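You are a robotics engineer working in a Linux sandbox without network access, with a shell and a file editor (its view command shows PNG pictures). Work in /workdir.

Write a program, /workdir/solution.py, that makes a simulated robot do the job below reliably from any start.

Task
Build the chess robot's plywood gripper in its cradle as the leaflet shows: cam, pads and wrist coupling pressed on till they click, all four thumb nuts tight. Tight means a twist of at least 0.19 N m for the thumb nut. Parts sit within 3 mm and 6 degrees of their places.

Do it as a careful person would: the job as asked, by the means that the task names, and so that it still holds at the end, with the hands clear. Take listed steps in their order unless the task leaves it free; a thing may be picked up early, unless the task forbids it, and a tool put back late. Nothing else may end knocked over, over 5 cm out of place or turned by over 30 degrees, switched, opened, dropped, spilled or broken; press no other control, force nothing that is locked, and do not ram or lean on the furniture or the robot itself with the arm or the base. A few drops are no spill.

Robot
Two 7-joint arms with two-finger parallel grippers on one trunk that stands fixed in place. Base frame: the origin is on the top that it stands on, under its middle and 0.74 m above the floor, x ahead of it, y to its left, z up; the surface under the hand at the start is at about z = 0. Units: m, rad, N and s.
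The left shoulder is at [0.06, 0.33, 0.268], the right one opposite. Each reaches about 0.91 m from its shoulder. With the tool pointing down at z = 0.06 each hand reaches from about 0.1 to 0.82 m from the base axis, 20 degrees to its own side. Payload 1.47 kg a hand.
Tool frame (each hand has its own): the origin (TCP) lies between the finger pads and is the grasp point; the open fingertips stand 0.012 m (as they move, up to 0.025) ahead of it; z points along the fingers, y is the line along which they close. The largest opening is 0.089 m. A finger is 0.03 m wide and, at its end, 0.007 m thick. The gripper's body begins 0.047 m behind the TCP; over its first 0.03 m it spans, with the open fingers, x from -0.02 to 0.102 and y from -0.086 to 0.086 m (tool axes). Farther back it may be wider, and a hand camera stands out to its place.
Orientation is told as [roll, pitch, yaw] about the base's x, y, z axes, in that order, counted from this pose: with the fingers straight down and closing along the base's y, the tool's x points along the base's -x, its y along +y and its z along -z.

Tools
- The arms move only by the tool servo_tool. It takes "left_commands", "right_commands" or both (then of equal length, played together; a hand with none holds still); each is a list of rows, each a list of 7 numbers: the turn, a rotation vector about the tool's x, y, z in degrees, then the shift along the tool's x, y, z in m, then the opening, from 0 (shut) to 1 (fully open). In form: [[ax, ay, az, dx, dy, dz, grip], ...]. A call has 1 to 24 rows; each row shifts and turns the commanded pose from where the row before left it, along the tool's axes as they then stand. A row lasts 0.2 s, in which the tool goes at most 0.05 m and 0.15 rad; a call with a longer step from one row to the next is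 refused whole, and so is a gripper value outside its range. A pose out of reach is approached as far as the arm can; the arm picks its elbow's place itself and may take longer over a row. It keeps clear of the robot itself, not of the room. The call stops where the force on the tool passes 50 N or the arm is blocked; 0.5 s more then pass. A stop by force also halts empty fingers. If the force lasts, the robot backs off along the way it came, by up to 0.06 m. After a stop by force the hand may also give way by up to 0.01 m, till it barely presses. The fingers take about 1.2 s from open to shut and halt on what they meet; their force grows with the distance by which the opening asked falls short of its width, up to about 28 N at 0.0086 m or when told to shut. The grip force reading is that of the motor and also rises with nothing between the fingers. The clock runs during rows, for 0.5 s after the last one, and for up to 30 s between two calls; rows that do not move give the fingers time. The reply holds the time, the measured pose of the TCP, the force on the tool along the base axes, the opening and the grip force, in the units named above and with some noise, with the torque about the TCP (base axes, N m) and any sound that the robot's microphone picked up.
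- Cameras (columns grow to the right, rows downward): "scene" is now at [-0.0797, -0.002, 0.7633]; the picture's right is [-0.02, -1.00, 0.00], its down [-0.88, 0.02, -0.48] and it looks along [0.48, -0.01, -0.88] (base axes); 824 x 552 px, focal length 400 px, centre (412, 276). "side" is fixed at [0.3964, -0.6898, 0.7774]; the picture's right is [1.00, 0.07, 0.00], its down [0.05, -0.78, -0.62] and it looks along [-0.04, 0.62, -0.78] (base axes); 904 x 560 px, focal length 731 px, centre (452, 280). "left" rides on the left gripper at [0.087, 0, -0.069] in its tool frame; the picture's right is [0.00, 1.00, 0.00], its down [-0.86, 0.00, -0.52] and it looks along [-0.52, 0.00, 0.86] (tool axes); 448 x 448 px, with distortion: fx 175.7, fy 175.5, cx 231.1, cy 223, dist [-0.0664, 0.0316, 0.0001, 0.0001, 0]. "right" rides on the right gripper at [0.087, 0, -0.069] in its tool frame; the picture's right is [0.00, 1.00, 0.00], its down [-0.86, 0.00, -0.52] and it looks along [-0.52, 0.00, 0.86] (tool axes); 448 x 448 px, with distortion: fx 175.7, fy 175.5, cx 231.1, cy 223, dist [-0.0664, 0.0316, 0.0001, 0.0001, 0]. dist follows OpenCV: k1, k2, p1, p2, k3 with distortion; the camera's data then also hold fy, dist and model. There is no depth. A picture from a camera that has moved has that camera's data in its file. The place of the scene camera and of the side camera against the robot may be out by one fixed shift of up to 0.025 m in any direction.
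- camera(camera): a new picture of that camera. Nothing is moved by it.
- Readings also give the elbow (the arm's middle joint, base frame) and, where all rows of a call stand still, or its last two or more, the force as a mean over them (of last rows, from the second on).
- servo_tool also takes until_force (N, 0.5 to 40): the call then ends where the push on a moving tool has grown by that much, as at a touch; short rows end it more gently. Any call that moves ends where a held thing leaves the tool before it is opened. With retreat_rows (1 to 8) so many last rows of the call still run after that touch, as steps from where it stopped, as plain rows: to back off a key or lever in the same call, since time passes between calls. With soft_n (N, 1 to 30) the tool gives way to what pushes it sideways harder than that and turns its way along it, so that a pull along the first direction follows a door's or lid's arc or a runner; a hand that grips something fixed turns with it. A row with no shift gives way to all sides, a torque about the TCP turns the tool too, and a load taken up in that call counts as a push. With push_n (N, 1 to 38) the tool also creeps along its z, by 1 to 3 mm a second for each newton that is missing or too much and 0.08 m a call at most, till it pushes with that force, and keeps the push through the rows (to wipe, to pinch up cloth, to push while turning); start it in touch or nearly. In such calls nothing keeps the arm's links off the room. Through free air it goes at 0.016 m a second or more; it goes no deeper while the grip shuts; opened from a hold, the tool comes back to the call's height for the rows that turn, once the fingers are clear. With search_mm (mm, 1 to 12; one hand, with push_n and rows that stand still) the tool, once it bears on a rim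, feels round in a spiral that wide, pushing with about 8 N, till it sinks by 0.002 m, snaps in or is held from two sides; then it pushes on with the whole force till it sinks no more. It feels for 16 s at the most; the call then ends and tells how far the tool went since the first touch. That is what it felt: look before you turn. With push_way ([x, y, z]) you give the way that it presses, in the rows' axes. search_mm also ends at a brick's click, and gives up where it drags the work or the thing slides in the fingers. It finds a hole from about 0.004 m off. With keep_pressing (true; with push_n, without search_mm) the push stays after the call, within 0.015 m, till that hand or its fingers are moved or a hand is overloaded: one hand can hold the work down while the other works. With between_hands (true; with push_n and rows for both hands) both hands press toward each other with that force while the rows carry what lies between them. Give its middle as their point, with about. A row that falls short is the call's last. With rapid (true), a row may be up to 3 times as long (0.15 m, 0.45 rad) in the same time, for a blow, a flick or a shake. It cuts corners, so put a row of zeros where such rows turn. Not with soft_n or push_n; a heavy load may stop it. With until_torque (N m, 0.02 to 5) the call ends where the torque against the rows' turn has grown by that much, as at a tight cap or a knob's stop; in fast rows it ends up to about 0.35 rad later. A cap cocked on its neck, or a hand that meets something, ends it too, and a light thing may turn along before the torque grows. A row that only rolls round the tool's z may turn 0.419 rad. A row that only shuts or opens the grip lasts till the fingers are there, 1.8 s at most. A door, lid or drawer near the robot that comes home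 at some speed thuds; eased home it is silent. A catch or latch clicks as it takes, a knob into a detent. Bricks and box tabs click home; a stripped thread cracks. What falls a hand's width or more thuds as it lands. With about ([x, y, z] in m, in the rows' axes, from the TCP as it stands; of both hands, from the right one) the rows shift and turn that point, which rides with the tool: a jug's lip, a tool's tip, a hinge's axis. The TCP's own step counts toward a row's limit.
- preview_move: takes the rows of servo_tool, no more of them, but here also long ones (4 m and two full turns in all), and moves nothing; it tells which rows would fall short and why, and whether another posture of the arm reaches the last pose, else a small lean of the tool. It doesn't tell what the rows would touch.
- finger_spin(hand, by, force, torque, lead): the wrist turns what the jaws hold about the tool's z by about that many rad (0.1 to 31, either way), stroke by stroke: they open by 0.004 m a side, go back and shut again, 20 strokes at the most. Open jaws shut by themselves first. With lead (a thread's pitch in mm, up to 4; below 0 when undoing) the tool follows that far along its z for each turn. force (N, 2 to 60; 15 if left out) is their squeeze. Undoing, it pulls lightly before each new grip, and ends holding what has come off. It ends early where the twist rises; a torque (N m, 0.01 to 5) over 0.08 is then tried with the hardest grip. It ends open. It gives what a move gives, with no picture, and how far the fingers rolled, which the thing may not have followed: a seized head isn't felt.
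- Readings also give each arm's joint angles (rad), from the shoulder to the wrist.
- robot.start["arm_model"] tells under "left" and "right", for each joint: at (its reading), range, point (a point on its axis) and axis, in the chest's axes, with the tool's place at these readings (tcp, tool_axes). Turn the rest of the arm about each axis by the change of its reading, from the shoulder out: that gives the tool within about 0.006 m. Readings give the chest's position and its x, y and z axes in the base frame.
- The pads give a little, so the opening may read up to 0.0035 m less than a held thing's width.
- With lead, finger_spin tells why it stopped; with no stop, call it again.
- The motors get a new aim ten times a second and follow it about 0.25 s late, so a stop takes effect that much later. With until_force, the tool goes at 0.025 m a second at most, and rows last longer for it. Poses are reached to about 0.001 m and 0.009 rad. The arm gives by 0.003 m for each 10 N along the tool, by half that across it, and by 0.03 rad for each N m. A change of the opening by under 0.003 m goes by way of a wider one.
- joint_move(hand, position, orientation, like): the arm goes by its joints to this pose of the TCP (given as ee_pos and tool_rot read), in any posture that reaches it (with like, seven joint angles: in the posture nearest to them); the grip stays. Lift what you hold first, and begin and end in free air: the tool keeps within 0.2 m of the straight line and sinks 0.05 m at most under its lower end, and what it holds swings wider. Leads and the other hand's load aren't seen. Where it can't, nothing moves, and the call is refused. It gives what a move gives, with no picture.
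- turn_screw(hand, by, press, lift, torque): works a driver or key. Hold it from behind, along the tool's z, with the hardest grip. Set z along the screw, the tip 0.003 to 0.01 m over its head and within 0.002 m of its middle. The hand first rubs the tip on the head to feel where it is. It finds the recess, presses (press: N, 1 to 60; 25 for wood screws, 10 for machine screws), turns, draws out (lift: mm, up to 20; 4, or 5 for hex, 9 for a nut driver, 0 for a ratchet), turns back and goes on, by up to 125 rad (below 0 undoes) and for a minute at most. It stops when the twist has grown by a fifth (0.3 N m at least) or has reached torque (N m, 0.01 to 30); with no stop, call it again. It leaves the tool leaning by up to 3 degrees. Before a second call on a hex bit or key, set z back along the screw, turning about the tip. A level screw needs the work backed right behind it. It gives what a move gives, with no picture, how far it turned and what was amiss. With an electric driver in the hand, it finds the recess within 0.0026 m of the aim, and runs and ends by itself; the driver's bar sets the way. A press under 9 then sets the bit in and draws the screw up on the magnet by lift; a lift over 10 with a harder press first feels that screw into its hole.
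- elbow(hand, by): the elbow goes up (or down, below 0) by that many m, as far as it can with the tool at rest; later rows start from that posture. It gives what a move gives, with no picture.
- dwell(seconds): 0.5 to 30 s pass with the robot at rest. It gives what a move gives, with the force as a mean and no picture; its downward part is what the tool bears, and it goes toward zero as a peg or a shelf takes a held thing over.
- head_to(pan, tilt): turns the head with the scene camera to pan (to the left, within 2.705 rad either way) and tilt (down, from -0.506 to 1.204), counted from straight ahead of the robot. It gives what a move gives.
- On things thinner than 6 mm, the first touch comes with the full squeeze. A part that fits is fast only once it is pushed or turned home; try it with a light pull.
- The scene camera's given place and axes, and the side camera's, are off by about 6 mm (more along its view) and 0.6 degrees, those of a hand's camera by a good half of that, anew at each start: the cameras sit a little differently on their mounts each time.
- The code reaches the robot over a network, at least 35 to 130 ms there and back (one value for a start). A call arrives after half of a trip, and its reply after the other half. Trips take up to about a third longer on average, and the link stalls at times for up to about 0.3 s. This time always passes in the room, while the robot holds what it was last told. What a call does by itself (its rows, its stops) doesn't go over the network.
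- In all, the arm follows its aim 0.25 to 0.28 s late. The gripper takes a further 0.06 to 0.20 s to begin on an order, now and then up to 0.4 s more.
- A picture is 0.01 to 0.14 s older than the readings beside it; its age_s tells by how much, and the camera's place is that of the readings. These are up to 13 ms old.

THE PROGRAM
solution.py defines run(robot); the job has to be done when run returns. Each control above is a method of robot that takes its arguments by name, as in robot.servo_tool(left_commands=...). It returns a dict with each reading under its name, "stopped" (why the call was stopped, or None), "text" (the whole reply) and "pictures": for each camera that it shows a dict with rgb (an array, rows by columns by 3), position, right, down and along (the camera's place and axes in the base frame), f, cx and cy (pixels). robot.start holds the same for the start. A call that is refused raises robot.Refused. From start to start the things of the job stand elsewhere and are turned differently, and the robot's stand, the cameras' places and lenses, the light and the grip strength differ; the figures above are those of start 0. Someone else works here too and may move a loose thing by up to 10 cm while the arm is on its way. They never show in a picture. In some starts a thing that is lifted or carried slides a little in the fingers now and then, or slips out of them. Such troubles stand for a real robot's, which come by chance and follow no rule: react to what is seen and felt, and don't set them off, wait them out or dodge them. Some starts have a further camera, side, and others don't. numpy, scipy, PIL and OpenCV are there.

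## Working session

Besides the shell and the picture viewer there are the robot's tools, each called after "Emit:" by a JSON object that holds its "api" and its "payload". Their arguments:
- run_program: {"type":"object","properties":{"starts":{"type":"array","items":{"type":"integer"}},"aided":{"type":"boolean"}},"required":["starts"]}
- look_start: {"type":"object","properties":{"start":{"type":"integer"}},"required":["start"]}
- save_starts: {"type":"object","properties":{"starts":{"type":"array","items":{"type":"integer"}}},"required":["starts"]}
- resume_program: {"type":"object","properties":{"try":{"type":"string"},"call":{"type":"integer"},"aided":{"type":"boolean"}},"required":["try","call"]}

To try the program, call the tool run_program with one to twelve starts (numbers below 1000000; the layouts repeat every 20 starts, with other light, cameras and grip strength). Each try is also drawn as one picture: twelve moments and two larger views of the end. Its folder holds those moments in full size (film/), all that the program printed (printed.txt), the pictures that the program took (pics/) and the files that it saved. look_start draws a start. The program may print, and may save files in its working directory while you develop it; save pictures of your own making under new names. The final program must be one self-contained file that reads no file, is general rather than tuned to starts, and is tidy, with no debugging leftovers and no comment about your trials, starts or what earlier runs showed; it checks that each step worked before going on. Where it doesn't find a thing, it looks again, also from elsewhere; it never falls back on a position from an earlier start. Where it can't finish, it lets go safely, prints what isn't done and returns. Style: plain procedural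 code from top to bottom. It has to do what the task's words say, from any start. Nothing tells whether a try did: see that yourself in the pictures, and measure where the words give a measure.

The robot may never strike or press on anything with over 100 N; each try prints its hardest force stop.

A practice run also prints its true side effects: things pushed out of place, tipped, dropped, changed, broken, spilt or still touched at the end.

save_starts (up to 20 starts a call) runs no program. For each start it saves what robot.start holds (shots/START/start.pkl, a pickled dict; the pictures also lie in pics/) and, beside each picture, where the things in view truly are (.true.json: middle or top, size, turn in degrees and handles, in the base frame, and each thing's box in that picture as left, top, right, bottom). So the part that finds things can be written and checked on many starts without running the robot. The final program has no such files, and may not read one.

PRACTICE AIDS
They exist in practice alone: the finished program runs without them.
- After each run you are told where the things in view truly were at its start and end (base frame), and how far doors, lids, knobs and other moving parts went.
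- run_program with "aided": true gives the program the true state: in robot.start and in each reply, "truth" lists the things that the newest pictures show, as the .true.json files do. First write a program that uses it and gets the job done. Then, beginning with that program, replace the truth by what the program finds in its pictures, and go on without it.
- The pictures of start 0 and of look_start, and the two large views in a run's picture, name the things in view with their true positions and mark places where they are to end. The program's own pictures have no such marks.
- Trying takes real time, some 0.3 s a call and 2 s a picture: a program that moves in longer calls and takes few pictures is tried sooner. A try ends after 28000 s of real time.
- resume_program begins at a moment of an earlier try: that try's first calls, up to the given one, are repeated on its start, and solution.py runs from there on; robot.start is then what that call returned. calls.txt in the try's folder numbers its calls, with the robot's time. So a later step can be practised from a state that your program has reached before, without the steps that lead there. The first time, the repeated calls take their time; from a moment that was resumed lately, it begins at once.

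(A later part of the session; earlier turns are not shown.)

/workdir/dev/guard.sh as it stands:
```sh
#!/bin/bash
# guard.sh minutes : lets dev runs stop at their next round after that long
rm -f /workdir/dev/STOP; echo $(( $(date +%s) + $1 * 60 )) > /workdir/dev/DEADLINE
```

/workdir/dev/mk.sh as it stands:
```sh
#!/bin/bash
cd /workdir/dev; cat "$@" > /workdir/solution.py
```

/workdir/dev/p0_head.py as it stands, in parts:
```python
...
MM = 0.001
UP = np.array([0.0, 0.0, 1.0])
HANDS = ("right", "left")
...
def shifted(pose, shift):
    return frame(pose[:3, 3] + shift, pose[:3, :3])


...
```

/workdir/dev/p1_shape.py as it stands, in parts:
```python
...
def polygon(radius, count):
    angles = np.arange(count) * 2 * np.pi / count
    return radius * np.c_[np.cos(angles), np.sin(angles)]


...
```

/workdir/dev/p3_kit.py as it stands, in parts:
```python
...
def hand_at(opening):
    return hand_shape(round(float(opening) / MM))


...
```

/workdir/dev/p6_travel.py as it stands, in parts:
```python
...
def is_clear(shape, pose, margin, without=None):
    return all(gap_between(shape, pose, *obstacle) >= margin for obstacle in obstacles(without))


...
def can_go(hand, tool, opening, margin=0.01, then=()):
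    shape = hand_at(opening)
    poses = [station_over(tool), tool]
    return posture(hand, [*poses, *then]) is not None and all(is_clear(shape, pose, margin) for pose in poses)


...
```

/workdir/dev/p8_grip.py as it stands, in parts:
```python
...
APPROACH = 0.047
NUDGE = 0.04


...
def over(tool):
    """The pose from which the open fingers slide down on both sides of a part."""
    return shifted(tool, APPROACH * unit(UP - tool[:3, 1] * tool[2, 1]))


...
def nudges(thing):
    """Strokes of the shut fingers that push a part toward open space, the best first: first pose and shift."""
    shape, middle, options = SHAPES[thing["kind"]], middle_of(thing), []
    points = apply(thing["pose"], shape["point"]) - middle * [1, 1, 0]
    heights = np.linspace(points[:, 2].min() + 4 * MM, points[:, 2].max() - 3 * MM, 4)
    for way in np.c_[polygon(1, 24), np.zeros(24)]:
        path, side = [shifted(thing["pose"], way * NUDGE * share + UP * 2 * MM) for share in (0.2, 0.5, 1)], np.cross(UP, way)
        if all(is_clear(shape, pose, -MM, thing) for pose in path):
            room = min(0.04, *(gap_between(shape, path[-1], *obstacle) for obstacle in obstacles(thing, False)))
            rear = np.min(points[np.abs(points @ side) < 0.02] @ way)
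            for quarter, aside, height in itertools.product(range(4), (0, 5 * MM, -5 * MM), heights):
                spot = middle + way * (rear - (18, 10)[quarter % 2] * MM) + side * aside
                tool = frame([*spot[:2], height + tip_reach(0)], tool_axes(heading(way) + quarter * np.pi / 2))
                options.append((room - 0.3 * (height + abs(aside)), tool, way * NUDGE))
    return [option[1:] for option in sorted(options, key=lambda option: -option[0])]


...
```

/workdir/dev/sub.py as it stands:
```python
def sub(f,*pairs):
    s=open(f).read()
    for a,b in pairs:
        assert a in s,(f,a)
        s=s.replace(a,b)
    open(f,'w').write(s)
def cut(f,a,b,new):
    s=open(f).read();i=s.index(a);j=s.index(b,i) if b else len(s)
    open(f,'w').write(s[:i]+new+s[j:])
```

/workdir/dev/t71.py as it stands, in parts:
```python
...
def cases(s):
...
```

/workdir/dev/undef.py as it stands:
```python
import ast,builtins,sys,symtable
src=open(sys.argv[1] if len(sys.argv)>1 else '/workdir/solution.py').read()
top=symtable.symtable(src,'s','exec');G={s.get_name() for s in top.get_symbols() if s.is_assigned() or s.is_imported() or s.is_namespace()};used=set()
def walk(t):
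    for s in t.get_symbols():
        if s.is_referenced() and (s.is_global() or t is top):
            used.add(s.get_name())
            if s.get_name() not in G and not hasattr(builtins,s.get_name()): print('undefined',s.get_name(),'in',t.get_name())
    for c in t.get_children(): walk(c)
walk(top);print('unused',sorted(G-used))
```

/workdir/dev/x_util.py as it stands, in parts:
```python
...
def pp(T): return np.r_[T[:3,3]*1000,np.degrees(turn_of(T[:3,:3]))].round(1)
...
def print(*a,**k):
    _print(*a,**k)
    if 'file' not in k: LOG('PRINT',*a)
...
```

```bash
cd /workdir/dev; export OMP_NUM_THREADS=1; python3 - <<'E'
from sub import sub,cut
sub('p8_grip.py',('''    for way in np.c_[polygon(1, 24), np.zeros(24)]:
        path, side = [shifted(thing["pose"], way * NUDGE * share + UP * 2 * MM) for share in (0.2, 0.5, 1)], np.cross(UP, way)
        if all(is_clear(shape, pose, -MM, thing) for pose in path):
''','''    for (length, squeeze), way in itertools.product(NUDGES, np.c_[polygon(1, 24), np.zeros(24)]):
        path = [shifted(thing["pose"], way * length * share + UP * 2 * MM) for share in (0.2, 0.5, 1)]
        if all(is_clear(shape, pose, -squeeze, thing) for pose in path):
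            side = np.cross(UP, way)
'''),('options.append((room - 0.3 * (height + abs(aside)), tool, way * NUDGE))','options.append((2 * length + room - 0.3 * (height + abs(aside)), tool, way * length))'),
('NUDGE = 0.04\n','NUDGES = ((40 * MM, MM), (18 * MM, 5 * MM))  # a push\'s length, and how far the part may have to dodge on its way\n'))
E
cat > t76.py <<'E'
from t71 import *
devlib.LOG=lambda *a:None
for s,want in (('112',11),):
  for rnd,step,new,V in cases(s):
    if rnd!=want: continue
    t=new[-1];t0=time.time();N=nudges(t);print(len(N))
    for tool,stroke in N:
        if all(is_clear(hand_at(0), shifted(tool, stroke * share), 1.2 * MM, t) for share in (0, 0.5, 1)):
            print(pp(tool),stroke,[can_go(hand, over(tool), 0, 2 * MM, [tool, shifted(tool, stroke)]) for hand in HANDS],time.time()-t0);break
    break
E
python t76.py
```

```text
528
[420.3   6.2  61.5 127.3 127.3   0. ] [-0.    -0.018  0.   ] [True, True] 3.7559399604797363
```

```bash
cd /workdir/dev; ./mk.sh p[0-9]*.py x_util.py; python3 undef.py; ./guard.sh 112
```

```text
unused ['begin', 'st']
```

Emit:
{"api": "run_program", "payload": {"starts": [60,83,69,70,67,94,71,75,77,118,119,104], "aided": true}}

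```text
start 60: the program ran to its end; ended at 1730 s after 1098 calls; force stops 0; side effects: none; picture: runs/035_start60/film.png
truly, at the start (base frame, m): servo motor middle [0.177, 0.181, 0.017], turned -5.0 degrees; pivot bush middle [0.325, 0.248, 0.033], turned 126.0 degrees; plywood finger middle [0.289, 0.14, 0.026], turned 160.0 degrees; collar middle [0.253, -0.046, 0.019], turned -85.0 degrees; pivot bush middle [0.455, 0.165, 0.033], turned -146.0 degrees; plywood finger middle [0.243, 0.318, 0.026], turned -174.0 degrees; collar middle [0.379, 0.325, 0.019], turned 1.0 degrees; spacer middle [0.516, -0.103, 0.039], turned 42.0 degrees; spacer middle [0.196, -0.26, 0.006], turned -96.0 degrees; spacer middle [0.334, -0.295, 0.039], turned 91.0 degrees; spacer middle [0.204, -0.084, 0.025], turned -119.0 degrees; cover plate middle [0.416, -0.181, 0.026], turned -179.0 degrees; oval cam middle [0.39, 0.254, 0.02], turned -80.0 degrees; grip pad middle [0.448, 0.072, 0.021], turned -114.0 degrees; grip pad middle [0.321, -0.117, 0.021], turned 136.0 degrees; thumb nut middle [0.474, -0.379, 0.021], turned -131.0 degrees
truly, at the end (base frame, m): servo motor middle [0.451, -0.024, 0.04], turned -91.0 degrees; pivot bush middle [0.401, -0.048, 0.042], turned 139.0 degrees; plywood finger middle [0.377, 0.002, 0.061], turned -91.0 degrees; collar middle [0.401, -0.048, 0.066], turned -72.0 degrees; pivot bush middle [0.402, 0.0, 0.042], turned -163.0 degrees; plywood finger middle [0.376, -0.049, 0.061], turned -91.0 degrees; collar middle [0.402, 0.0, 0.066], turned -23.0 degrees; spacer middle [0.377, 0.022, 0.047], turned 26.0 degrees; spacer middle [0.375, -0.068, 0.047], turned 125.0 degrees; spacer middle [0.467, 0.021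, 0.047], turned 121.0 degrees; spacer middle [0.465, -0.069, 0.047], turned 7.0 degrees; cover plate middle [0.421, -0.023, 0.083], turned 179.0 degrees; oval cam middle [0.441, -0.024, 0.056], turned -89.0 degrees; grip pad middle [0.304, 0.002, 0.068], turned -42.0 degrees; grip pad middle [0.303, -0.045, 0.068], turned 125.0 degrees; thumb nut middle [0.375, -0.068, 0.084], turned 103.0 degrees
Trying again, as the left finger has slipped out.
Trying again, as the right finger has slipped out.
Trying again, as the spacer has slipped out.
The gripper is built.

start 83: the program ran to its end; ended at 2783 s after 1686 calls; force stops 0; side effects: none; picture: runs/035_start83/film.png
truly, at the start (base frame, m): servo motor middle [0.243, 0.297, 0.031], turned -54.0 degrees; pivot bush middle [0.232, 0.224, 0.033], turned -107.0 degrees; plywood finger middle [0.168, 0.112, 0.012], turned -172.0 degrees; collar middle [0.53, 0.197, 0.009], turned 64.0 degrees; pivot bush middle [0.494, 0.339, 0.033], turned 146.0 degrees; plywood finger middle [0.396, 0.143, 0.026], turned -78.0 degrees; collar middle [0.275, 0.185, 0.019], turned 46.0 degrees; spacer middle [0.412, -0.368, 0.039], turned -7.0 degrees; spacer middle [0.365, -0.396, 0.039], turned -120.0 degrees; spacer middle [0.197, -0.406, 0.006], turned 93.0 degrees; spacer middle [0.266, -0.014, 0.039], turned -39.0 degrees; cover plate middle [0.404, -0.194, 0.026], turned 69.0 degrees; oval cam middle [0.292, 0.383, 0.006], turned 123.0 degrees; grip pad middle [0.395, 0.208, 0.021], turned -117.0 degrees; grip pad middle [0.258, -0.207, 0.021], turned -45.0 degrees; thumb nut middle [0.386, -0.307, 0.021], turned -35.0 degrees
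truly, at the end (base frame, m): servo motor middle [0.451, -0.023, 0.04], turned -90.0 degrees; pivot bush middle [0.401, -0.048, 0.042], turned -99.0 degrees; plywood finger middle [0.376, 0.002, 0.061], turned -90.0 degrees; pivot bush middle [0.401, 0.001, 0.042], turned 146.0 degrees; plywood finger middle [0.376, -0.049, 0.061], turned -90.0 degrees; collar middle [0.401, 0.001, 0.066], turned -14.0 degrees; spacer middle [0.466, -0.069, 0.047], turned 110.0 degrees; spacer middle [0.466, 0.021, 0.047], turned -144.0 degrees; spacer middle [0.376, -0.069, 0.047], turned -142.0 degrees; spacer middle [0.376, 0.022, 0.047], turned -55.0 degrees; cover plate middle [0.422, -0.024, 0.083], turned 90.0 degrees; oval cam middle [0.441, -0.023, 0.056], turned 90.0 degrees; grip pad middle [0.303, 0.0, 0.068], turned -131.0 degrees; grip pad middle [0.302, -0.048, 0.068], turned -60.0 degrees; thumb nut middle [0.376, 0.022, 0.084], turned 96.0 degrees; thumb nut middle [0.466, -0.068, 0.084], turned 30.0 degrees
Trying again, as the fingers missed the cam.
Looking from elsewhere, as the left hand does not get there.
Trying again, as the nut has slipped out.
Trying again, as the nut has slipped out.
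The gripper is built.

start 69: the program ran to its end; ended at 2068 s after 1327 calls; force stops 0; side effects: none; picture: runs/035_start69/film.png
truly, at the start (base frame, m): servo motor middle [0.252, 0.246, 0.031], turned 160.0 degrees; pivot bush middle [0.383, 0.248, 0.033], turned 28.0 degrees; plywood finger middle [0.386, 0.173, 0.026], turned -90.0 degrees; collar middle [0.333, 0.258, 0.019], turned 158.0 degrees; pivot bush middle [0.42, 0.382, 0.019], turned 12.0 degrees; plywood finger middle [0.386, 0.1, 0.026], turned -90.0 degrees; collar middle [0.266, 0.389, 0.005], turned -57.0 degrees; spacer middle [0.33, -0.302, 0.039], turned -70.0 degrees; spacer middle [0.242, -0.4, 0.039], turned -88.0 degrees; spacer middle [0.504, -0.106, 0.039], turned 114.0 degrees; spacer middle [0.271, -0.403, 0.02], turned 4.0 degrees; cover plate middle [0.445, -0.221, 0.026], turned 81.0 degrees; oval cam middle [0.216, 0.297, 0.018], turned -103.0 degrees; grip pad middle [0.498, 0.272, 0.021], turned -84.0 degrees; grip pad middle [0.359, 0.337, 0.021], turned -157.0 degrees; thumb nut middle [0.273, -0.239, 0.021], turned -23.0 degrees
truly, at the end (base frame, m): servo motor middle [0.451, -0.024, 0.04], turned -91.0 degrees; pivot bush middle [0.4, -0.048, 0.042], turned 37.0 degrees; plywood finger middle [0.376, 0.002, 0.061], turned -90.0 degrees; collar middle [0.4, -0.048, 0.066], turned 172.0 degrees; pivot bush middle [0.401, 0.001, 0.042], turned 7.0 degrees; plywood finger middle [0.375, -0.049, 0.061], turned -90.0 degrees; collar middle [0.401, 0.001, 0.066], turned -23.0 degrees; spacer middle [0.467, 0.021, 0.047], turned -84.0 degrees; spacer middle [0.377, 0.022, 0.047], turned -98.0 degrees; spacer middle [0.465, -0.07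, 0.047], turned -114.0 degrees; spacer middle [0.375, -0.068, 0.047], turned -9.0 degrees; cover plate middle [0.421, -0.024, 0.083], turned 179.0 degrees; oval cam middle [0.441, -0.024, 0.056], turned -91.0 degrees; grip pad middle [0.303, 0.001, 0.068], turned -135.0 degrees; grip pad middle [0.302, -0.047, 0.068], turned -113.0 degrees; thumb nut middle [0.375, -0.068, 0.084], turned -89.0 degrees
The gripper is built.

start 70: the program ran to its end; ended at 2130 s after 1290 calls; force stops 0; side effects: none; picture: runs/035_start70/film.png
truly, at the start (base frame, m): servo motor middle [0.172, 0.007, 0.017], turned -178.0 degrees; pivot bush middle [0.315, 0.119, 0.033], turned 96.0 degrees; plywood finger middle [0.239, 0.292, 0.026], turned -51.0 degrees; collar middle [0.34, 0.288, 0.019], turned -19.0 degrees; pivot bush middle [0.191, 0.145, 0.009], turned -94.0 degrees; plywood finger middle [0.253, -0.01, 0.026], turned 160.0 degrees; collar middle [0.445, 0.39, 0.005], turned 20.0 degrees; spacer middle [0.29, -0.234, 0.039], turned -31.0 degrees; spacer middle [0.209, -0.255, 0.025], turned -179.0 degrees; spacer middle [0.398, -0.102, 0.039], turned 91.0 degrees; spacer middle [0.196, -0.208, 0.006], turned 97.0 degrees; cover plate middle [0.432, -0.205, 0.026], turned -166.0 degrees; oval cam middle [0.357, 0.408, 0.006], turned -53.0 degrees; grip pad middle [0.21, 0.115, 0.007], turned -35.0 degrees; grip pad middle [0.5, 0.339, 0.021], turned 158.0 degrees; thumb nut middle [0.203, -0.167, 0.007], turned -153.0 degrees
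truly, at the end (base frame, m): servo motor middle [0.451, -0.024, 0.04], turned -90.0 degrees; pivot bush middle [0.4, 0.0, 0.042], turned 80.0 degrees; plywood finger middle [0.375, 0.002, 0.061], turned -90.0 degrees; collar middle [0.401, -0.048, 0.066], turned 12.0 degrees; pivot bush middle [0.401, -0.048, 0.042], turned -156.0 degrees; plywood finger middle [0.375, -0.049, 0.061], turned -89.0 degrees; collar middle [0.401, 0.0, 0.066], turned -25.0 degrees; spacer middle [0.375, 0.022, 0.047], turned -36.0 degrees; spacer middle [0.465, 0.022, 0.047], turned 91.0 degrees; spacer middle [0.466, -0.069, 0.047], turned 54.0 degrees; spacer middle [0.376, -0.068, 0.047], turned -66.0 degrees; cover plate middle [0.42, -0.024, 0.083], turned 180.0 degrees; oval cam middle [0.441, -0.024, 0.056], turned -90.0 degrees; grip pad middle [0.302, -0.049, 0.068], turned -56.0 degrees; grip pad middle [0.302, 0.0, 0.068], turned 145.0 degrees; thumb nut middle [0.466, 0.021, 0.084], turned 160.0 degrees
Trying again, as the left hand does not get there.
The gripper is built.

start 67: the program ran to its end; ended at 3668 s after 2333 calls; force stops 0; side effects: none; picture: runs/035_start67/film.png
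truly, at the start (base frame, m): servo motor middle [0.542, 0.232, 0.017], turned 19.0 degrees; pivot bush middle [0.291, 0.349, 0.033], turned -74.0 degrees; plywood finger middle [0.407, 0.183, 0.026], turned -101.0 degrees; collar middle [0.469, 0.324, 0.019], turned -109.0 degrees; pivot bush middle [0.446, 0.254, 0.033], turned -69.0 degrees; plywood finger middle [0.386, 0.1, 0.026], turned -90.0 degrees; collar middle [0.472, 0.398, 0.005], turned 39.0 degrees; spacer middle [0.376, -0.419, 0.025], turned 28.0 degrees; spacer middle [0.187, -0.126, 0.025], turned -99.0 degrees; spacer middle [0.171, -0.233, 0.025], turned 36.0 degrees; spacer middle [0.282, -0.043, 0.039], turned -166.0 degrees; cover plate middle [0.445, -0.224, 0.026], turned -170.0 degrees; oval cam middle [0.222, 0.295, 0.02], turned 125.0 degrees; grip pad middle [0.19, 0.231, 0.007], turned 113.0 degrees; grip pad middle [0.34, -0.095, 0.021], turned -93.0 degrees; thumb nut middle [0.333, -0.175, 0.021], turned 72.0 degrees
truly, at the end (base frame, m): servo motor middle [0.452, -0.023, 0.04], turned -90.0 degrees; plywood finger middle [0.377, 0.002, 0.061], turned -90.0 degrees; collar middle [0.402, -0.047, 0.066], turned -55.0 degrees; pivot bush middle [0.402, 0.001, 0.042], turned -99.0 degrees; plywood finger middle [0.376, -0.047, 0.061], turned -92.0 degrees; collar middle [0.401, 0.0, 0.066], turned -10.0 degrees; spacer middle [0.467, -0.068, 0.048], turned 144.0 degrees; spacer middle [0.466, 0.022, 0.048], turned -132.0 degrees; spacer middle [0.376, 0.022, 0.048], turned 127.0 degrees; spacer middle [0.376, -0.068, 0.048], turned -127.0 degrees; cover plate middle [0.451, -0.13, 0.054], turned -173.0 degrees; oval cam middle [0.442, -0.023, 0.056], turned -89.0 degrees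; grip pad middle [0.304, -0.043, 0.068], turned 89.0 degrees; grip pad middle [0.304, 0.001, 0.068], turned -114.0 degrees; thumb nut middle [0.333, -0.175, 0.021], turned 72.0 degrees; thumb nut middle [0.205, -0.317, 0.007], turned 114.0 degrees
Trying again, as the pad has slipped out.
Trying again, as the bush has slipped out.
Trying again, as the collar has slipped out.
Trying again, as the pad does not click this way up.
Trying again, as the pad does not click this way up.
Trying again, as the pad has slipped out.
Trying again, as the cover has slipped out.
Trying again, as no cover is to be found.
Trying again, as no cover is to be found.
Trying again, as no cover is to be found.
CRASH s('/workdir/dev/STOP') or os.stat('log.txt').st_mtime>float(open('/workdir/dev/DEADLINE').read()): raise SystemError('dev stop')
                                                                                                                       ^^^^^^^^^^^^^^^^^^^^^^^^^^^^^
SystemError: dev stop

start 94: the program ran to its end; ended at 2123 s after 1275 calls; force stops 0; side effects: none; picture: runs/035_start94/film.png
truly, at the start (base frame, m): servo motor middle [0.463, 0.1, 0.031], turned 173.0 degrees; pivot bush middle [0.195, 0.393, 0.033], turned -134.0 degrees; plywood finger middle [0.343, 0.413, 0.025], turned 175.0 degrees; collar middle [0.158, 0.216, 0.009], turned -64.0 degrees; pivot bush middle [0.278, 0.272, 0.033], turned 15.0 degrees; plywood finger middle [0.409, 0.219, 0.026], turned 171.0 degrees; collar middle [0.414, 0.396, 0.019], turned -102.0 degrees; spacer middle [0.252, -0.066, 0.039], turned 2.0 degrees; spacer middle [0.327, -0.265, 0.039], turned -74.0 degrees; spacer middle [0.431, -0.365, 0.025], turned -65.0 degrees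; spacer middle [0.185, -0.034, 0.039], turned 107.0 degrees; cover plate middle [0.389, -0.149, 0.026], turned -90.0 degrees; oval cam middle [0.217, 0.145, 0.02], turned 163.0 degrees; grip pad middle [0.177, 0.258, 0.021], turned -90.0 degrees; grip pad middle [0.136, 0.168, 0.007], turned -23.0 degrees; thumb nut middle [0.194, 0.022, 0.021], turned 1.0 degrees
truly, at the end (base frame, m): servo motor middle [0.401, 0.027, 0.04], turned -90.0 degrees; pivot bush middle [0.351, 0.051, 0.042], turned 98.0 degrees; plywood finger middle [0.326, 0.052, 0.061], turned -90.0 degrees; collar middle [0.351, 0.002, 0.066], turned -176.0 degrees; pivot bush middle [0.351, 0.002, 0.042], turned 38.0 degrees; plywood finger middle [0.326, 0.001, 0.061], turned -90.0 degrees; collar middle [0.351, 0.05, 0.066], turned -84.0 degrees; spacer middle [0.326, 0.072, 0.047], turned -25.0 degrees; spacer middle [0.416, 0.072, 0.047], turned -172.0 degrees; spacer middle [0.326, -0.018, 0.047], turned 83.0 degrees; spacer middle [0.416, -0.018, 0.047], turned -129.0 degrees; cover plate middle [0.371, 0.027, 0.083], turned -90.0 degrees; oval cam middle [0.391, 0.027, 0.056], turned -91.0 degrees; grip pad middle [0.253, 0.003, 0.068], turned 58.0 degrees; grip pad middle [0.253, 0.05, 0.068], turned -85.0 degrees; thumb nut middle [0.416, -0.018, 0.084], turned -95.0 degrees
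Trying again, as the fingers met something on their way down.
Trying again, as the spacer has slipped out.
The gripper is built.

start 71: the program ran to its end; ended at 1732 s after 1071 calls; force stops 0; side effects: none; picture: runs/035_start71/film.png
truly, at the start (base frame, m): servo motor middle [0.203, 0.008, 0.017], turned 163.0 degrees; pivot bush middle [0.389, 0.351, 0.033], turned -64.0 degrees; plywood finger middle [0.386, 0.173, 0.026], turned -90.0 degrees; collar middle [0.446, 0.238, 0.019], turned -128.0 degrees; pivot bush middle [0.343, 0.291, 0.033], turned -11.0 degrees; plywood finger middle [0.386, 0.1, 0.026], turned -90.0 degrees; collar middle [0.179, 0.066, 0.005], turned 78.0 degrees; spacer middle [0.326, -0.068, 0.039], turned 119.0 degrees; spacer middle [0.228, -0.255, 0.039], turned 36.0 degrees; spacer middle [0.224, -0.181, 0.039], turned -89.0 degrees; spacer middle [0.208, -0.212, 0.025], turned 162.0 degrees; cover plate middle [0.457, -0.237, 0.026], turned -87.0 degrees; oval cam middle [0.512, 0.027, 0.02], turned 2.0 degrees; grip pad middle [0.461, 0.395, 0.007], turned 60.0 degrees; grip pad middle [0.264, -0.013, 0.021], turned -50.0 degrees; thumb nut middle [0.453, -0.38, 0.021], turned 67.0 degrees
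truly, at the end (base frame, m): servo motor middle [0.45, -0.023, 0.04], turned -91.0 degrees; pivot bush middle [0.4, -0.047, 0.042], turned -54.0 degrees; plywood finger middle [0.376, 0.002, 0.061], turned -91.0 degrees; collar middle [0.4, -0.047, 0.066], turned -129.0 degrees; pivot bush middle [0.4, 0.0, 0.042], turned -42.0 degrees; plywood finger middle [0.375, -0.049, 0.061], turned -90.0 degrees; collar middle [0.401, 0.001, 0.066], turned 11.0 degrees; spacer middle [0.465, 0.022, 0.047], turned 83.0 degrees; spacer middle [0.375, -0.068, 0.047], turned 96.0 degrees; spacer middle [0.465, -0.068, 0.047], turned 45.0 degrees; spacer middle [0.375, 0.022, 0.047], turned 160.0 degrees; cover plate middle [0.42, -0.023, 0.083], turned -90.0 degrees; oval cam middle [0.44, -0.023, 0.056], turned -92.0 degrees; grip pad middle [0.303, 0.002, 0.068], turned 48.0 degrees; grip pad middle [0.302, -0.047, 0.068], turned -81.0 degrees; thumb nut middle [0.375, 0.022, 0.084], turned -2.0 degrees
The gripper is built.

start 75: the program ran to its end; ended at 1742 s after 1027 calls; force stops 0; side effects: none; picture: runs/035_start75/film.png
truly, at the start (base frame, m): servo motor middle [0.558, 0.372, 0.017], turned 49.0 degrees; pivot bush middle [0.503, 0.174, 0.033], turned 159.0 degrees; plywood finger middle [0.272, 0.071, 0.026], turned -166.0 degrees; collar middle [0.505, 0.256, 0.019], turned -119.0 degrees; pivot bush middle [0.393, 0.499, 0.019], turned -170.0 degrees; plywood finger middle [0.416, 0.339, 0.026], turned -111.0 degrees; collar middle [0.293, 0.441, 0.019], turned -100.0 degrees; spacer middle [0.207, -0.083, 0.025], turned 124.0 degrees; spacer middle [0.366, 0.185, 0.039], turned -145.0 degrees; spacer middle [0.51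, -0.282, 0.039], turned -91.0 degrees; spacer middle [0.169, -0.104, 0.025], turned -176.0 degrees; cover plate middle [0.443, -0.151, 0.026], turned -103.0 degrees; oval cam middle [0.257, 0.319, 0.02], turned -77.0 degrees; grip pad middle [0.208, 0.035, 0.007], turned 105.0 degrees; grip pad middle [0.197, 0.328, 0.007], turned -118.0 degrees; thumb nut middle [0.323, -0.27, 0.021], turned -33.0 degrees
truly, at the end (base frame, m): servo motor middle [0.45, 0.077, 0.04], turned -90.0 degrees; pivot bush middle [0.401, 0.052, 0.042], turned 173.0 degrees; plywood finger middle [0.376, 0.102, 0.061], turned -89.0 degrees; collar middle [0.4, 0.1, 0.066], turned 167.0 degrees; pivot bush middle [0.4, 0.101, 0.042], turned -128.0 degrees; plywood finger middle [0.375, 0.051, 0.061], turned -90.0 degrees; collar middle [0.401, 0.052, 0.066], turned -84.0 degrees; spacer middle [0.466, 0.032, 0.047], turned -102.0 degrees; spacer middle [0.376, 0.031, 0.047], turned -131.0 degrees; spacer middle [0.466, 0.122, 0.047], turned -103.0 degrees; spacer middle [0.375, 0.121, 0.047], turned 170.0 degrees; cover plate middle [0.421, 0.077, 0.083], turned -90.0 degrees; oval cam middle [0.44, 0.077, 0.056], turned -91.0 degrees; grip pad middle [0.302, 0.052, 0.068], turned -145.0 degrees; grip pad middle [0.303, 0.1, 0.068], turned -25.0 degrees; thumb nut middle [0.376, 0.031, 0.084], turned -143.0 degrees
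Trying again, as the bush has slipped out.
The gripper is built.

start 77: the program ran to its end; ended at 1723 s after 1098 calls; force stops 0; side effects: none; picture: runs/035_start77/film.png
truly, at the start (base frame, m): servo motor middle [0.415, 0.253, 0.031], turned -78.0 degrees; pivot bush middle [0.429, 0.07, 0.033], turned -111.0 degrees; plywood finger middle [0.176, 0.081, 0.012], turned 26.0 degrees; collar middle [0.273, 0.009, 0.019], turned -105.0 degrees; pivot bush middle [0.511, 0.15, 0.033], turned 36.0 degrees; plywood finger middle [0.298, 0.371, 0.021], turned 108.0 degrees; collar middle [0.502, 0.253, 0.019], turned -69.0 degrees; spacer middle [0.349, 0.196, 0.039], turned -5.0 degrees; spacer middle [0.259, -0.313, 0.039], turned -68.0 degrees; spacer middle [0.444, -0.372, 0.039], turned -25.0 degrees; spacer middle [0.188, -0.064, 0.025], turned 65.0 degrees; cover plate middle [0.427, -0.188, 0.026], turned 77.0 degrees; oval cam middle [0.465, 0.171, 0.02], turned -171.0 degrees; grip pad middle [0.27, 0.23, 0.021], turned 47.0 degrees; grip pad middle [0.274, -0.192, 0.021], turned 118.0 degrees; thumb nut middle [0.346, 0.136, 0.021], turned 82.0 degrees
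truly, at the end (base frame, m): servo motor middle [0.451, -0.024, 0.04], turned -90.0 degrees; pivot bush middle [0.4, -0.048, 0.042], turned -98.0 degrees; plywood finger middle [0.375, 0.001, 0.061], turned -90.0 degrees; collar middle [0.401, -0.049, 0.066], turned -91.0 degrees; pivot bush middle [0.401, -0.001, 0.042], turned 21.0 degrees; plywood finger middle [0.375, -0.05, 0.061], turned -91.0 degrees; collar middle [0.401, 0.0, 0.066], turned -54.0 degrees; spacer middle [0.465, 0.02, 0.047], turned 23.0 degrees; spacer middle [0.375, 0.02, 0.047], turned -97.0 degrees; spacer middle [0.375, -0.07, 0.047], turned -24.0 degrees; spacer middle [0.466, -0.07, 0.047], turned -157.0 degrees; cover plate middle [0.421, -0.024, 0.083], turned 90.0 degrees; oval cam middle [0.441, -0.024, 0.056], turned -90.0 degrees; grip pad middle [0.302, 0.0, 0.068], turned 44.0 degrees; grip pad middle [0.302, -0.047, 0.068], turned 82.0 degrees; thumb nut middle [0.375, 0.021, 0.084], turned 15.0 degrees
Trying again, as the servo is not where it was seen.
Trying again, as the left finger has slipped out.
The gripper is built.

start 118: the program ran to its end; ended at 2225 s after 1290 calls; force stops 0; side effects: none; picture: runs/035_start118/film.png
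truly, at the start (base frame, m): servo motor middle [0.514, 0.09, 0.031], turned -171.0 degrees; pivot bush middle [0.197, 0.387, 0.019], turned -54.0 degrees; plywood finger middle [0.301, 0.322, 0.026], turned -174.0 degrees; collar middle [0.305, 0.504, 0.005], turned -11.0 degrees; pivot bush middle [0.467, 0.318, 0.033], turned 14.0 degrees; plywood finger middle [0.387, 0.261, 0.026], turned -165.0 degrees; collar middle [0.245, 0.307, 0.019], turned 77.0 degrees; spacer middle [0.228, -0.287, 0.039], turned 48.0 degrees; spacer middle [0.451, -0.012, 0.039], turned -118.0 degrees; spacer middle [0.276, -0.262, 0.039], turned -68.0 degrees; spacer middle [0.518, -0.012, 0.039], turned 103.0 degrees; cover plate middle [0.439, -0.099, 0.026], turned -90.0 degrees; oval cam middle [0.475, 0.208, 0.02], turned -176.0 degrees; grip pad middle [0.209, 0.334, 0.007], turned 5.0 degrees; grip pad middle [0.283, -0.136, 0.021], turned 17.0 degrees; thumb nut middle [0.174, -0.085, 0.007], turned -96.0 degrees
truly, at the end (base frame, m): servo motor middle [0.451, 0.075, 0.04], turned -91.0 degrees; pivot bush middle [0.4, 0.052, 0.042], turned -97.0 degrees; plywood finger middle [0.375, 0.102, 0.061], turned -90.0 degrees; collar middle [0.305, 0.504, 0.005], turned -11.0 degrees; pivot bush middle [0.401, 0.101, 0.042], turned -18.0 degrees; plywood finger middle [0.392, -0.248, 0.021], turned -71.0 degrees; collar middle [0.245, 0.307, 0.019], turned 77.0 degrees; spacer middle [0.228, -0.287, 0.039], turned 48.0 degrees; spacer middle [0.451, -0.012, 0.039], turned -118.0 degrees; spacer middle [0.276, -0.262, 0.039], turned -68.0 degrees; spacer middle [0.518, -0.012, 0.039], turned 103.0 degrees; cover plate middle [0.439, -0.099, 0.026], turned -90.0 degrees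; oval cam middle [0.441, 0.076, 0.056], turned -91.0 degrees; grip pad middle [0.209, 0.334, 0.007], turned 5.0 degrees; grip pad middle [0.283, -0.136, 0.021], turned 17.0 degrees; thumb nut middle [0.174, -0.085, 0.007], turned -96.0 degrees
Trying again, as the servo has slipped out.
Trying again, as the fingers met something on their way down.
Trying again, as the bush has slipped out.
Trying again, as the right finger has slipped out.
Stopped, as the right finger could not be fitted.  Not done: right finger, collar, collar, pad, pad, spacer, spacer, spacer, spacer, cover, nut, nut, nut, nut, coupling.

start 119: the program ran to its end; ended at 2023 s after 1302 calls; force stops 0; side effects: none; picture: runs/035_start119/film.png
truly, at the start (base frame, m): servo motor middle [0.398, 0.345, 0.031], turned 69.0 degrees; pivot bush middle [0.199, 0.176, 0.019], turned 164.0 degrees; plywood finger middle [0.545, 0.288, 0.02], turned 22.0 degrees; collar middle [0.423, 0.2, 0.019], turned 62.0 degrees; pivot bush middle [0.317, 0.368, 0.019], turned 155.0 degrees; plywood finger middle [0.375, 0.113, 0.026], turned 90.0 degrees; collar middle [0.186, 0.022, 0.005], turned 1.0 degrees; spacer middle [0.234, 0.012, 0.039], turned -90.0 degrees; spacer middle [0.251, -0.367, 0.039], turned 31.0 degrees; spacer middle [0.532, -0.368, 0.025], turned -159.0 degrees; spacer middle [0.434, -0.283, 0.039], turned 39.0 degrees; cover plate middle [0.447, -0.174, 0.026], turned 26.0 degrees; oval cam middle [0.345, 0.295, 0.02], turned -173.0 degrees; grip pad middle [0.207, 0.075, 0.007], turned 57.0 degrees; grip pad middle [0.252, 0.371, 0.007], turned 45.0 degrees; thumb nut middle [0.238, -0.176, 0.021], turned -123.0 degrees
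truly, at the end (base frame, m): servo motor middle [0.394, -0.022, 0.04], turned -90.0 degrees; pivot bush middle [0.199, 0.176, 0.019], turned 164.0 degrees; plywood finger middle [0.545, 0.288, 0.02], turned 22.0 degrees; collar middle [0.423, 0.2, 0.019], turned 62.0 degrees; pivot bush middle [0.317, 0.368, 0.019], turned 155.0 degrees; plywood finger middle [0.375, 0.113, 0.026], turned 90.0 degrees; collar middle [0.186, 0.022, 0.005], turned 1.0 degrees; spacer middle [0.234, 0.012, 0.039], turned -90.0 degrees; spacer middle [0.251, -0.367, 0.039], turned 31.0 degrees; spacer middle [0.532, -0.368, 0.025], turned -159.0 degrees; spacer middle [0.281, -0.223, 0.02], turned 85.0 degrees; cover plate middle [0.447, -0.174, 0.026], turned 26.0 degrees; oval cam middle [0.366, 0.173, 0.028], turned -57.0 degrees; grip pad middle [0.207, 0.075, 0.007], turned 57.0 degrees; grip pad middle [0.252, 0.371, 0.007], turned 45.0 degrees; thumb nut middle [0.238, -0.176, 0.021], turned -122.0 degrees
Trying again, as the cam has slipped out.
Trying again, as the cam does not click this way up.
Trying again, as the cam has turned in the fingers.
Trying again, as the cam does not go on.
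Trying again, as the cam has turned in the fingers.
Trying again, as the cam does not click this way up.
Trying again, as the cam does not click this way up.
Trying again, as the cam does not click this way up.
Stopped, as the cam could not be fitted.  Not done: cam, bush, bush, left finger, right finger, collar, collar, pad, pad, spacer, spacer, spacer, spacer, cover, nut, nut, nut, nut, coupling.

start 104: the program ran to its end; ended at 2475 s after 1794 calls; force stops 0; side effects: none; picture: runs/035_start104/film.png
truly, at the start (base frame, m): servo motor middle [0.553, 0.302, 0.017], turned -79.0 degrees; pivot bush middle [0.433, 0.281, 0.033], turned -54.0 degrees; plywood finger middle [0.21, 0.263, 0.019], turned -172.0 degrees; collar middle [0.226, 0.108, 0.019], turned 146.0 degrees; pivot bush middle [0.549, 0.357, 0.019], turned 108.0 degrees; plywood finger middle [0.431, 0.178, 0.026], turned -60.0 degrees; collar middle [0.249, 0.012, 0.019], turned 8.0 degrees; spacer middle [0.294, -0.153, 0.039], turned 144.0 degrees; spacer middle [0.257, -0.076, 0.039], turned 13.0 degrees; spacer middle [0.167, -0.317, 0.025], turned 114.0 degrees; spacer middle [0.324, -0.383, 0.039], turned 104.0 degrees; cover plate middle [0.439, -0.199, 0.026], turned -90.0 degrees; oval cam middle [0.353, 0.281, 0.02], turned -22.0 degrees; grip pad middle [0.173, 0.069, 0.007], turned -101.0 degrees; grip pad middle [0.465, -0.111, 0.021], turned -118.0 degrees; thumb nut middle [0.187, -0.247, 0.007], turned -29.0 degrees
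truly, at the end (base frame, m): servo motor middle [0.45, -0.023, 0.04], turned -90.0 degrees; pivot bush middle [0.401, 0.001, 0.042], turned -106.0 degrees; plywood finger middle [0.376, 0.002, 0.061], turned -89.0 degrees; collar middle [0.401, 0.001, 0.066], turned 131.0 degrees; pivot bush middle [0.401, -0.047, 0.042], turned 136.0 degrees; plywood finger middle [0.376, -0.049, 0.061], turned -90.0 degrees; collar middle [0.33, -0.061, 0.023], turned 105.0 degrees; spacer middle [0.294, -0.153, 0.039], turned 144.0 degrees; spacer middle [0.257, -0.076, 0.039], turned 13.0 degrees; spacer middle [0.167, -0.317, 0.025], turned 114.0 degrees; spacer middle [0.324, -0.383, 0.039], turned 104.0 degrees; cover plate middle [0.439, -0.199, 0.026], turned -90.0 degrees; oval cam middle [0.44, -0.023, 0.056], turned -88.0 degrees; grip pad middle [0.173, 0.069, 0.007], turned -101.0 degrees; grip pad middle [0.465, -0.111, 0.021], turned -118.0 degrees; thumb nut middle [0.187, -0.247, 0.007], turned -29.0 degrees
Trying again, as the bush has slipped out.
Trying again, as the right finger has slipped out.
Trying again, as the collar has slipped out.
Trying again, as no collar is to be found.
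Trying again, as no collar is to be found.
Trying again, as no collar is to be found.
Trying again, as no collar is to be found.
Trying again, as no collar is to be found.
Trying again, as no collar is to be found.
Trying again, as no collar is to be found.
Trying again, as no collar is to be found.
Trying again, as no collar is to be found.
Stopped, as the collar could not be fitted.  Not done: collar, pad, pad, spacer, spacer, spacer, spacer, cover, nut, nut, nut, nut, coupling.
```

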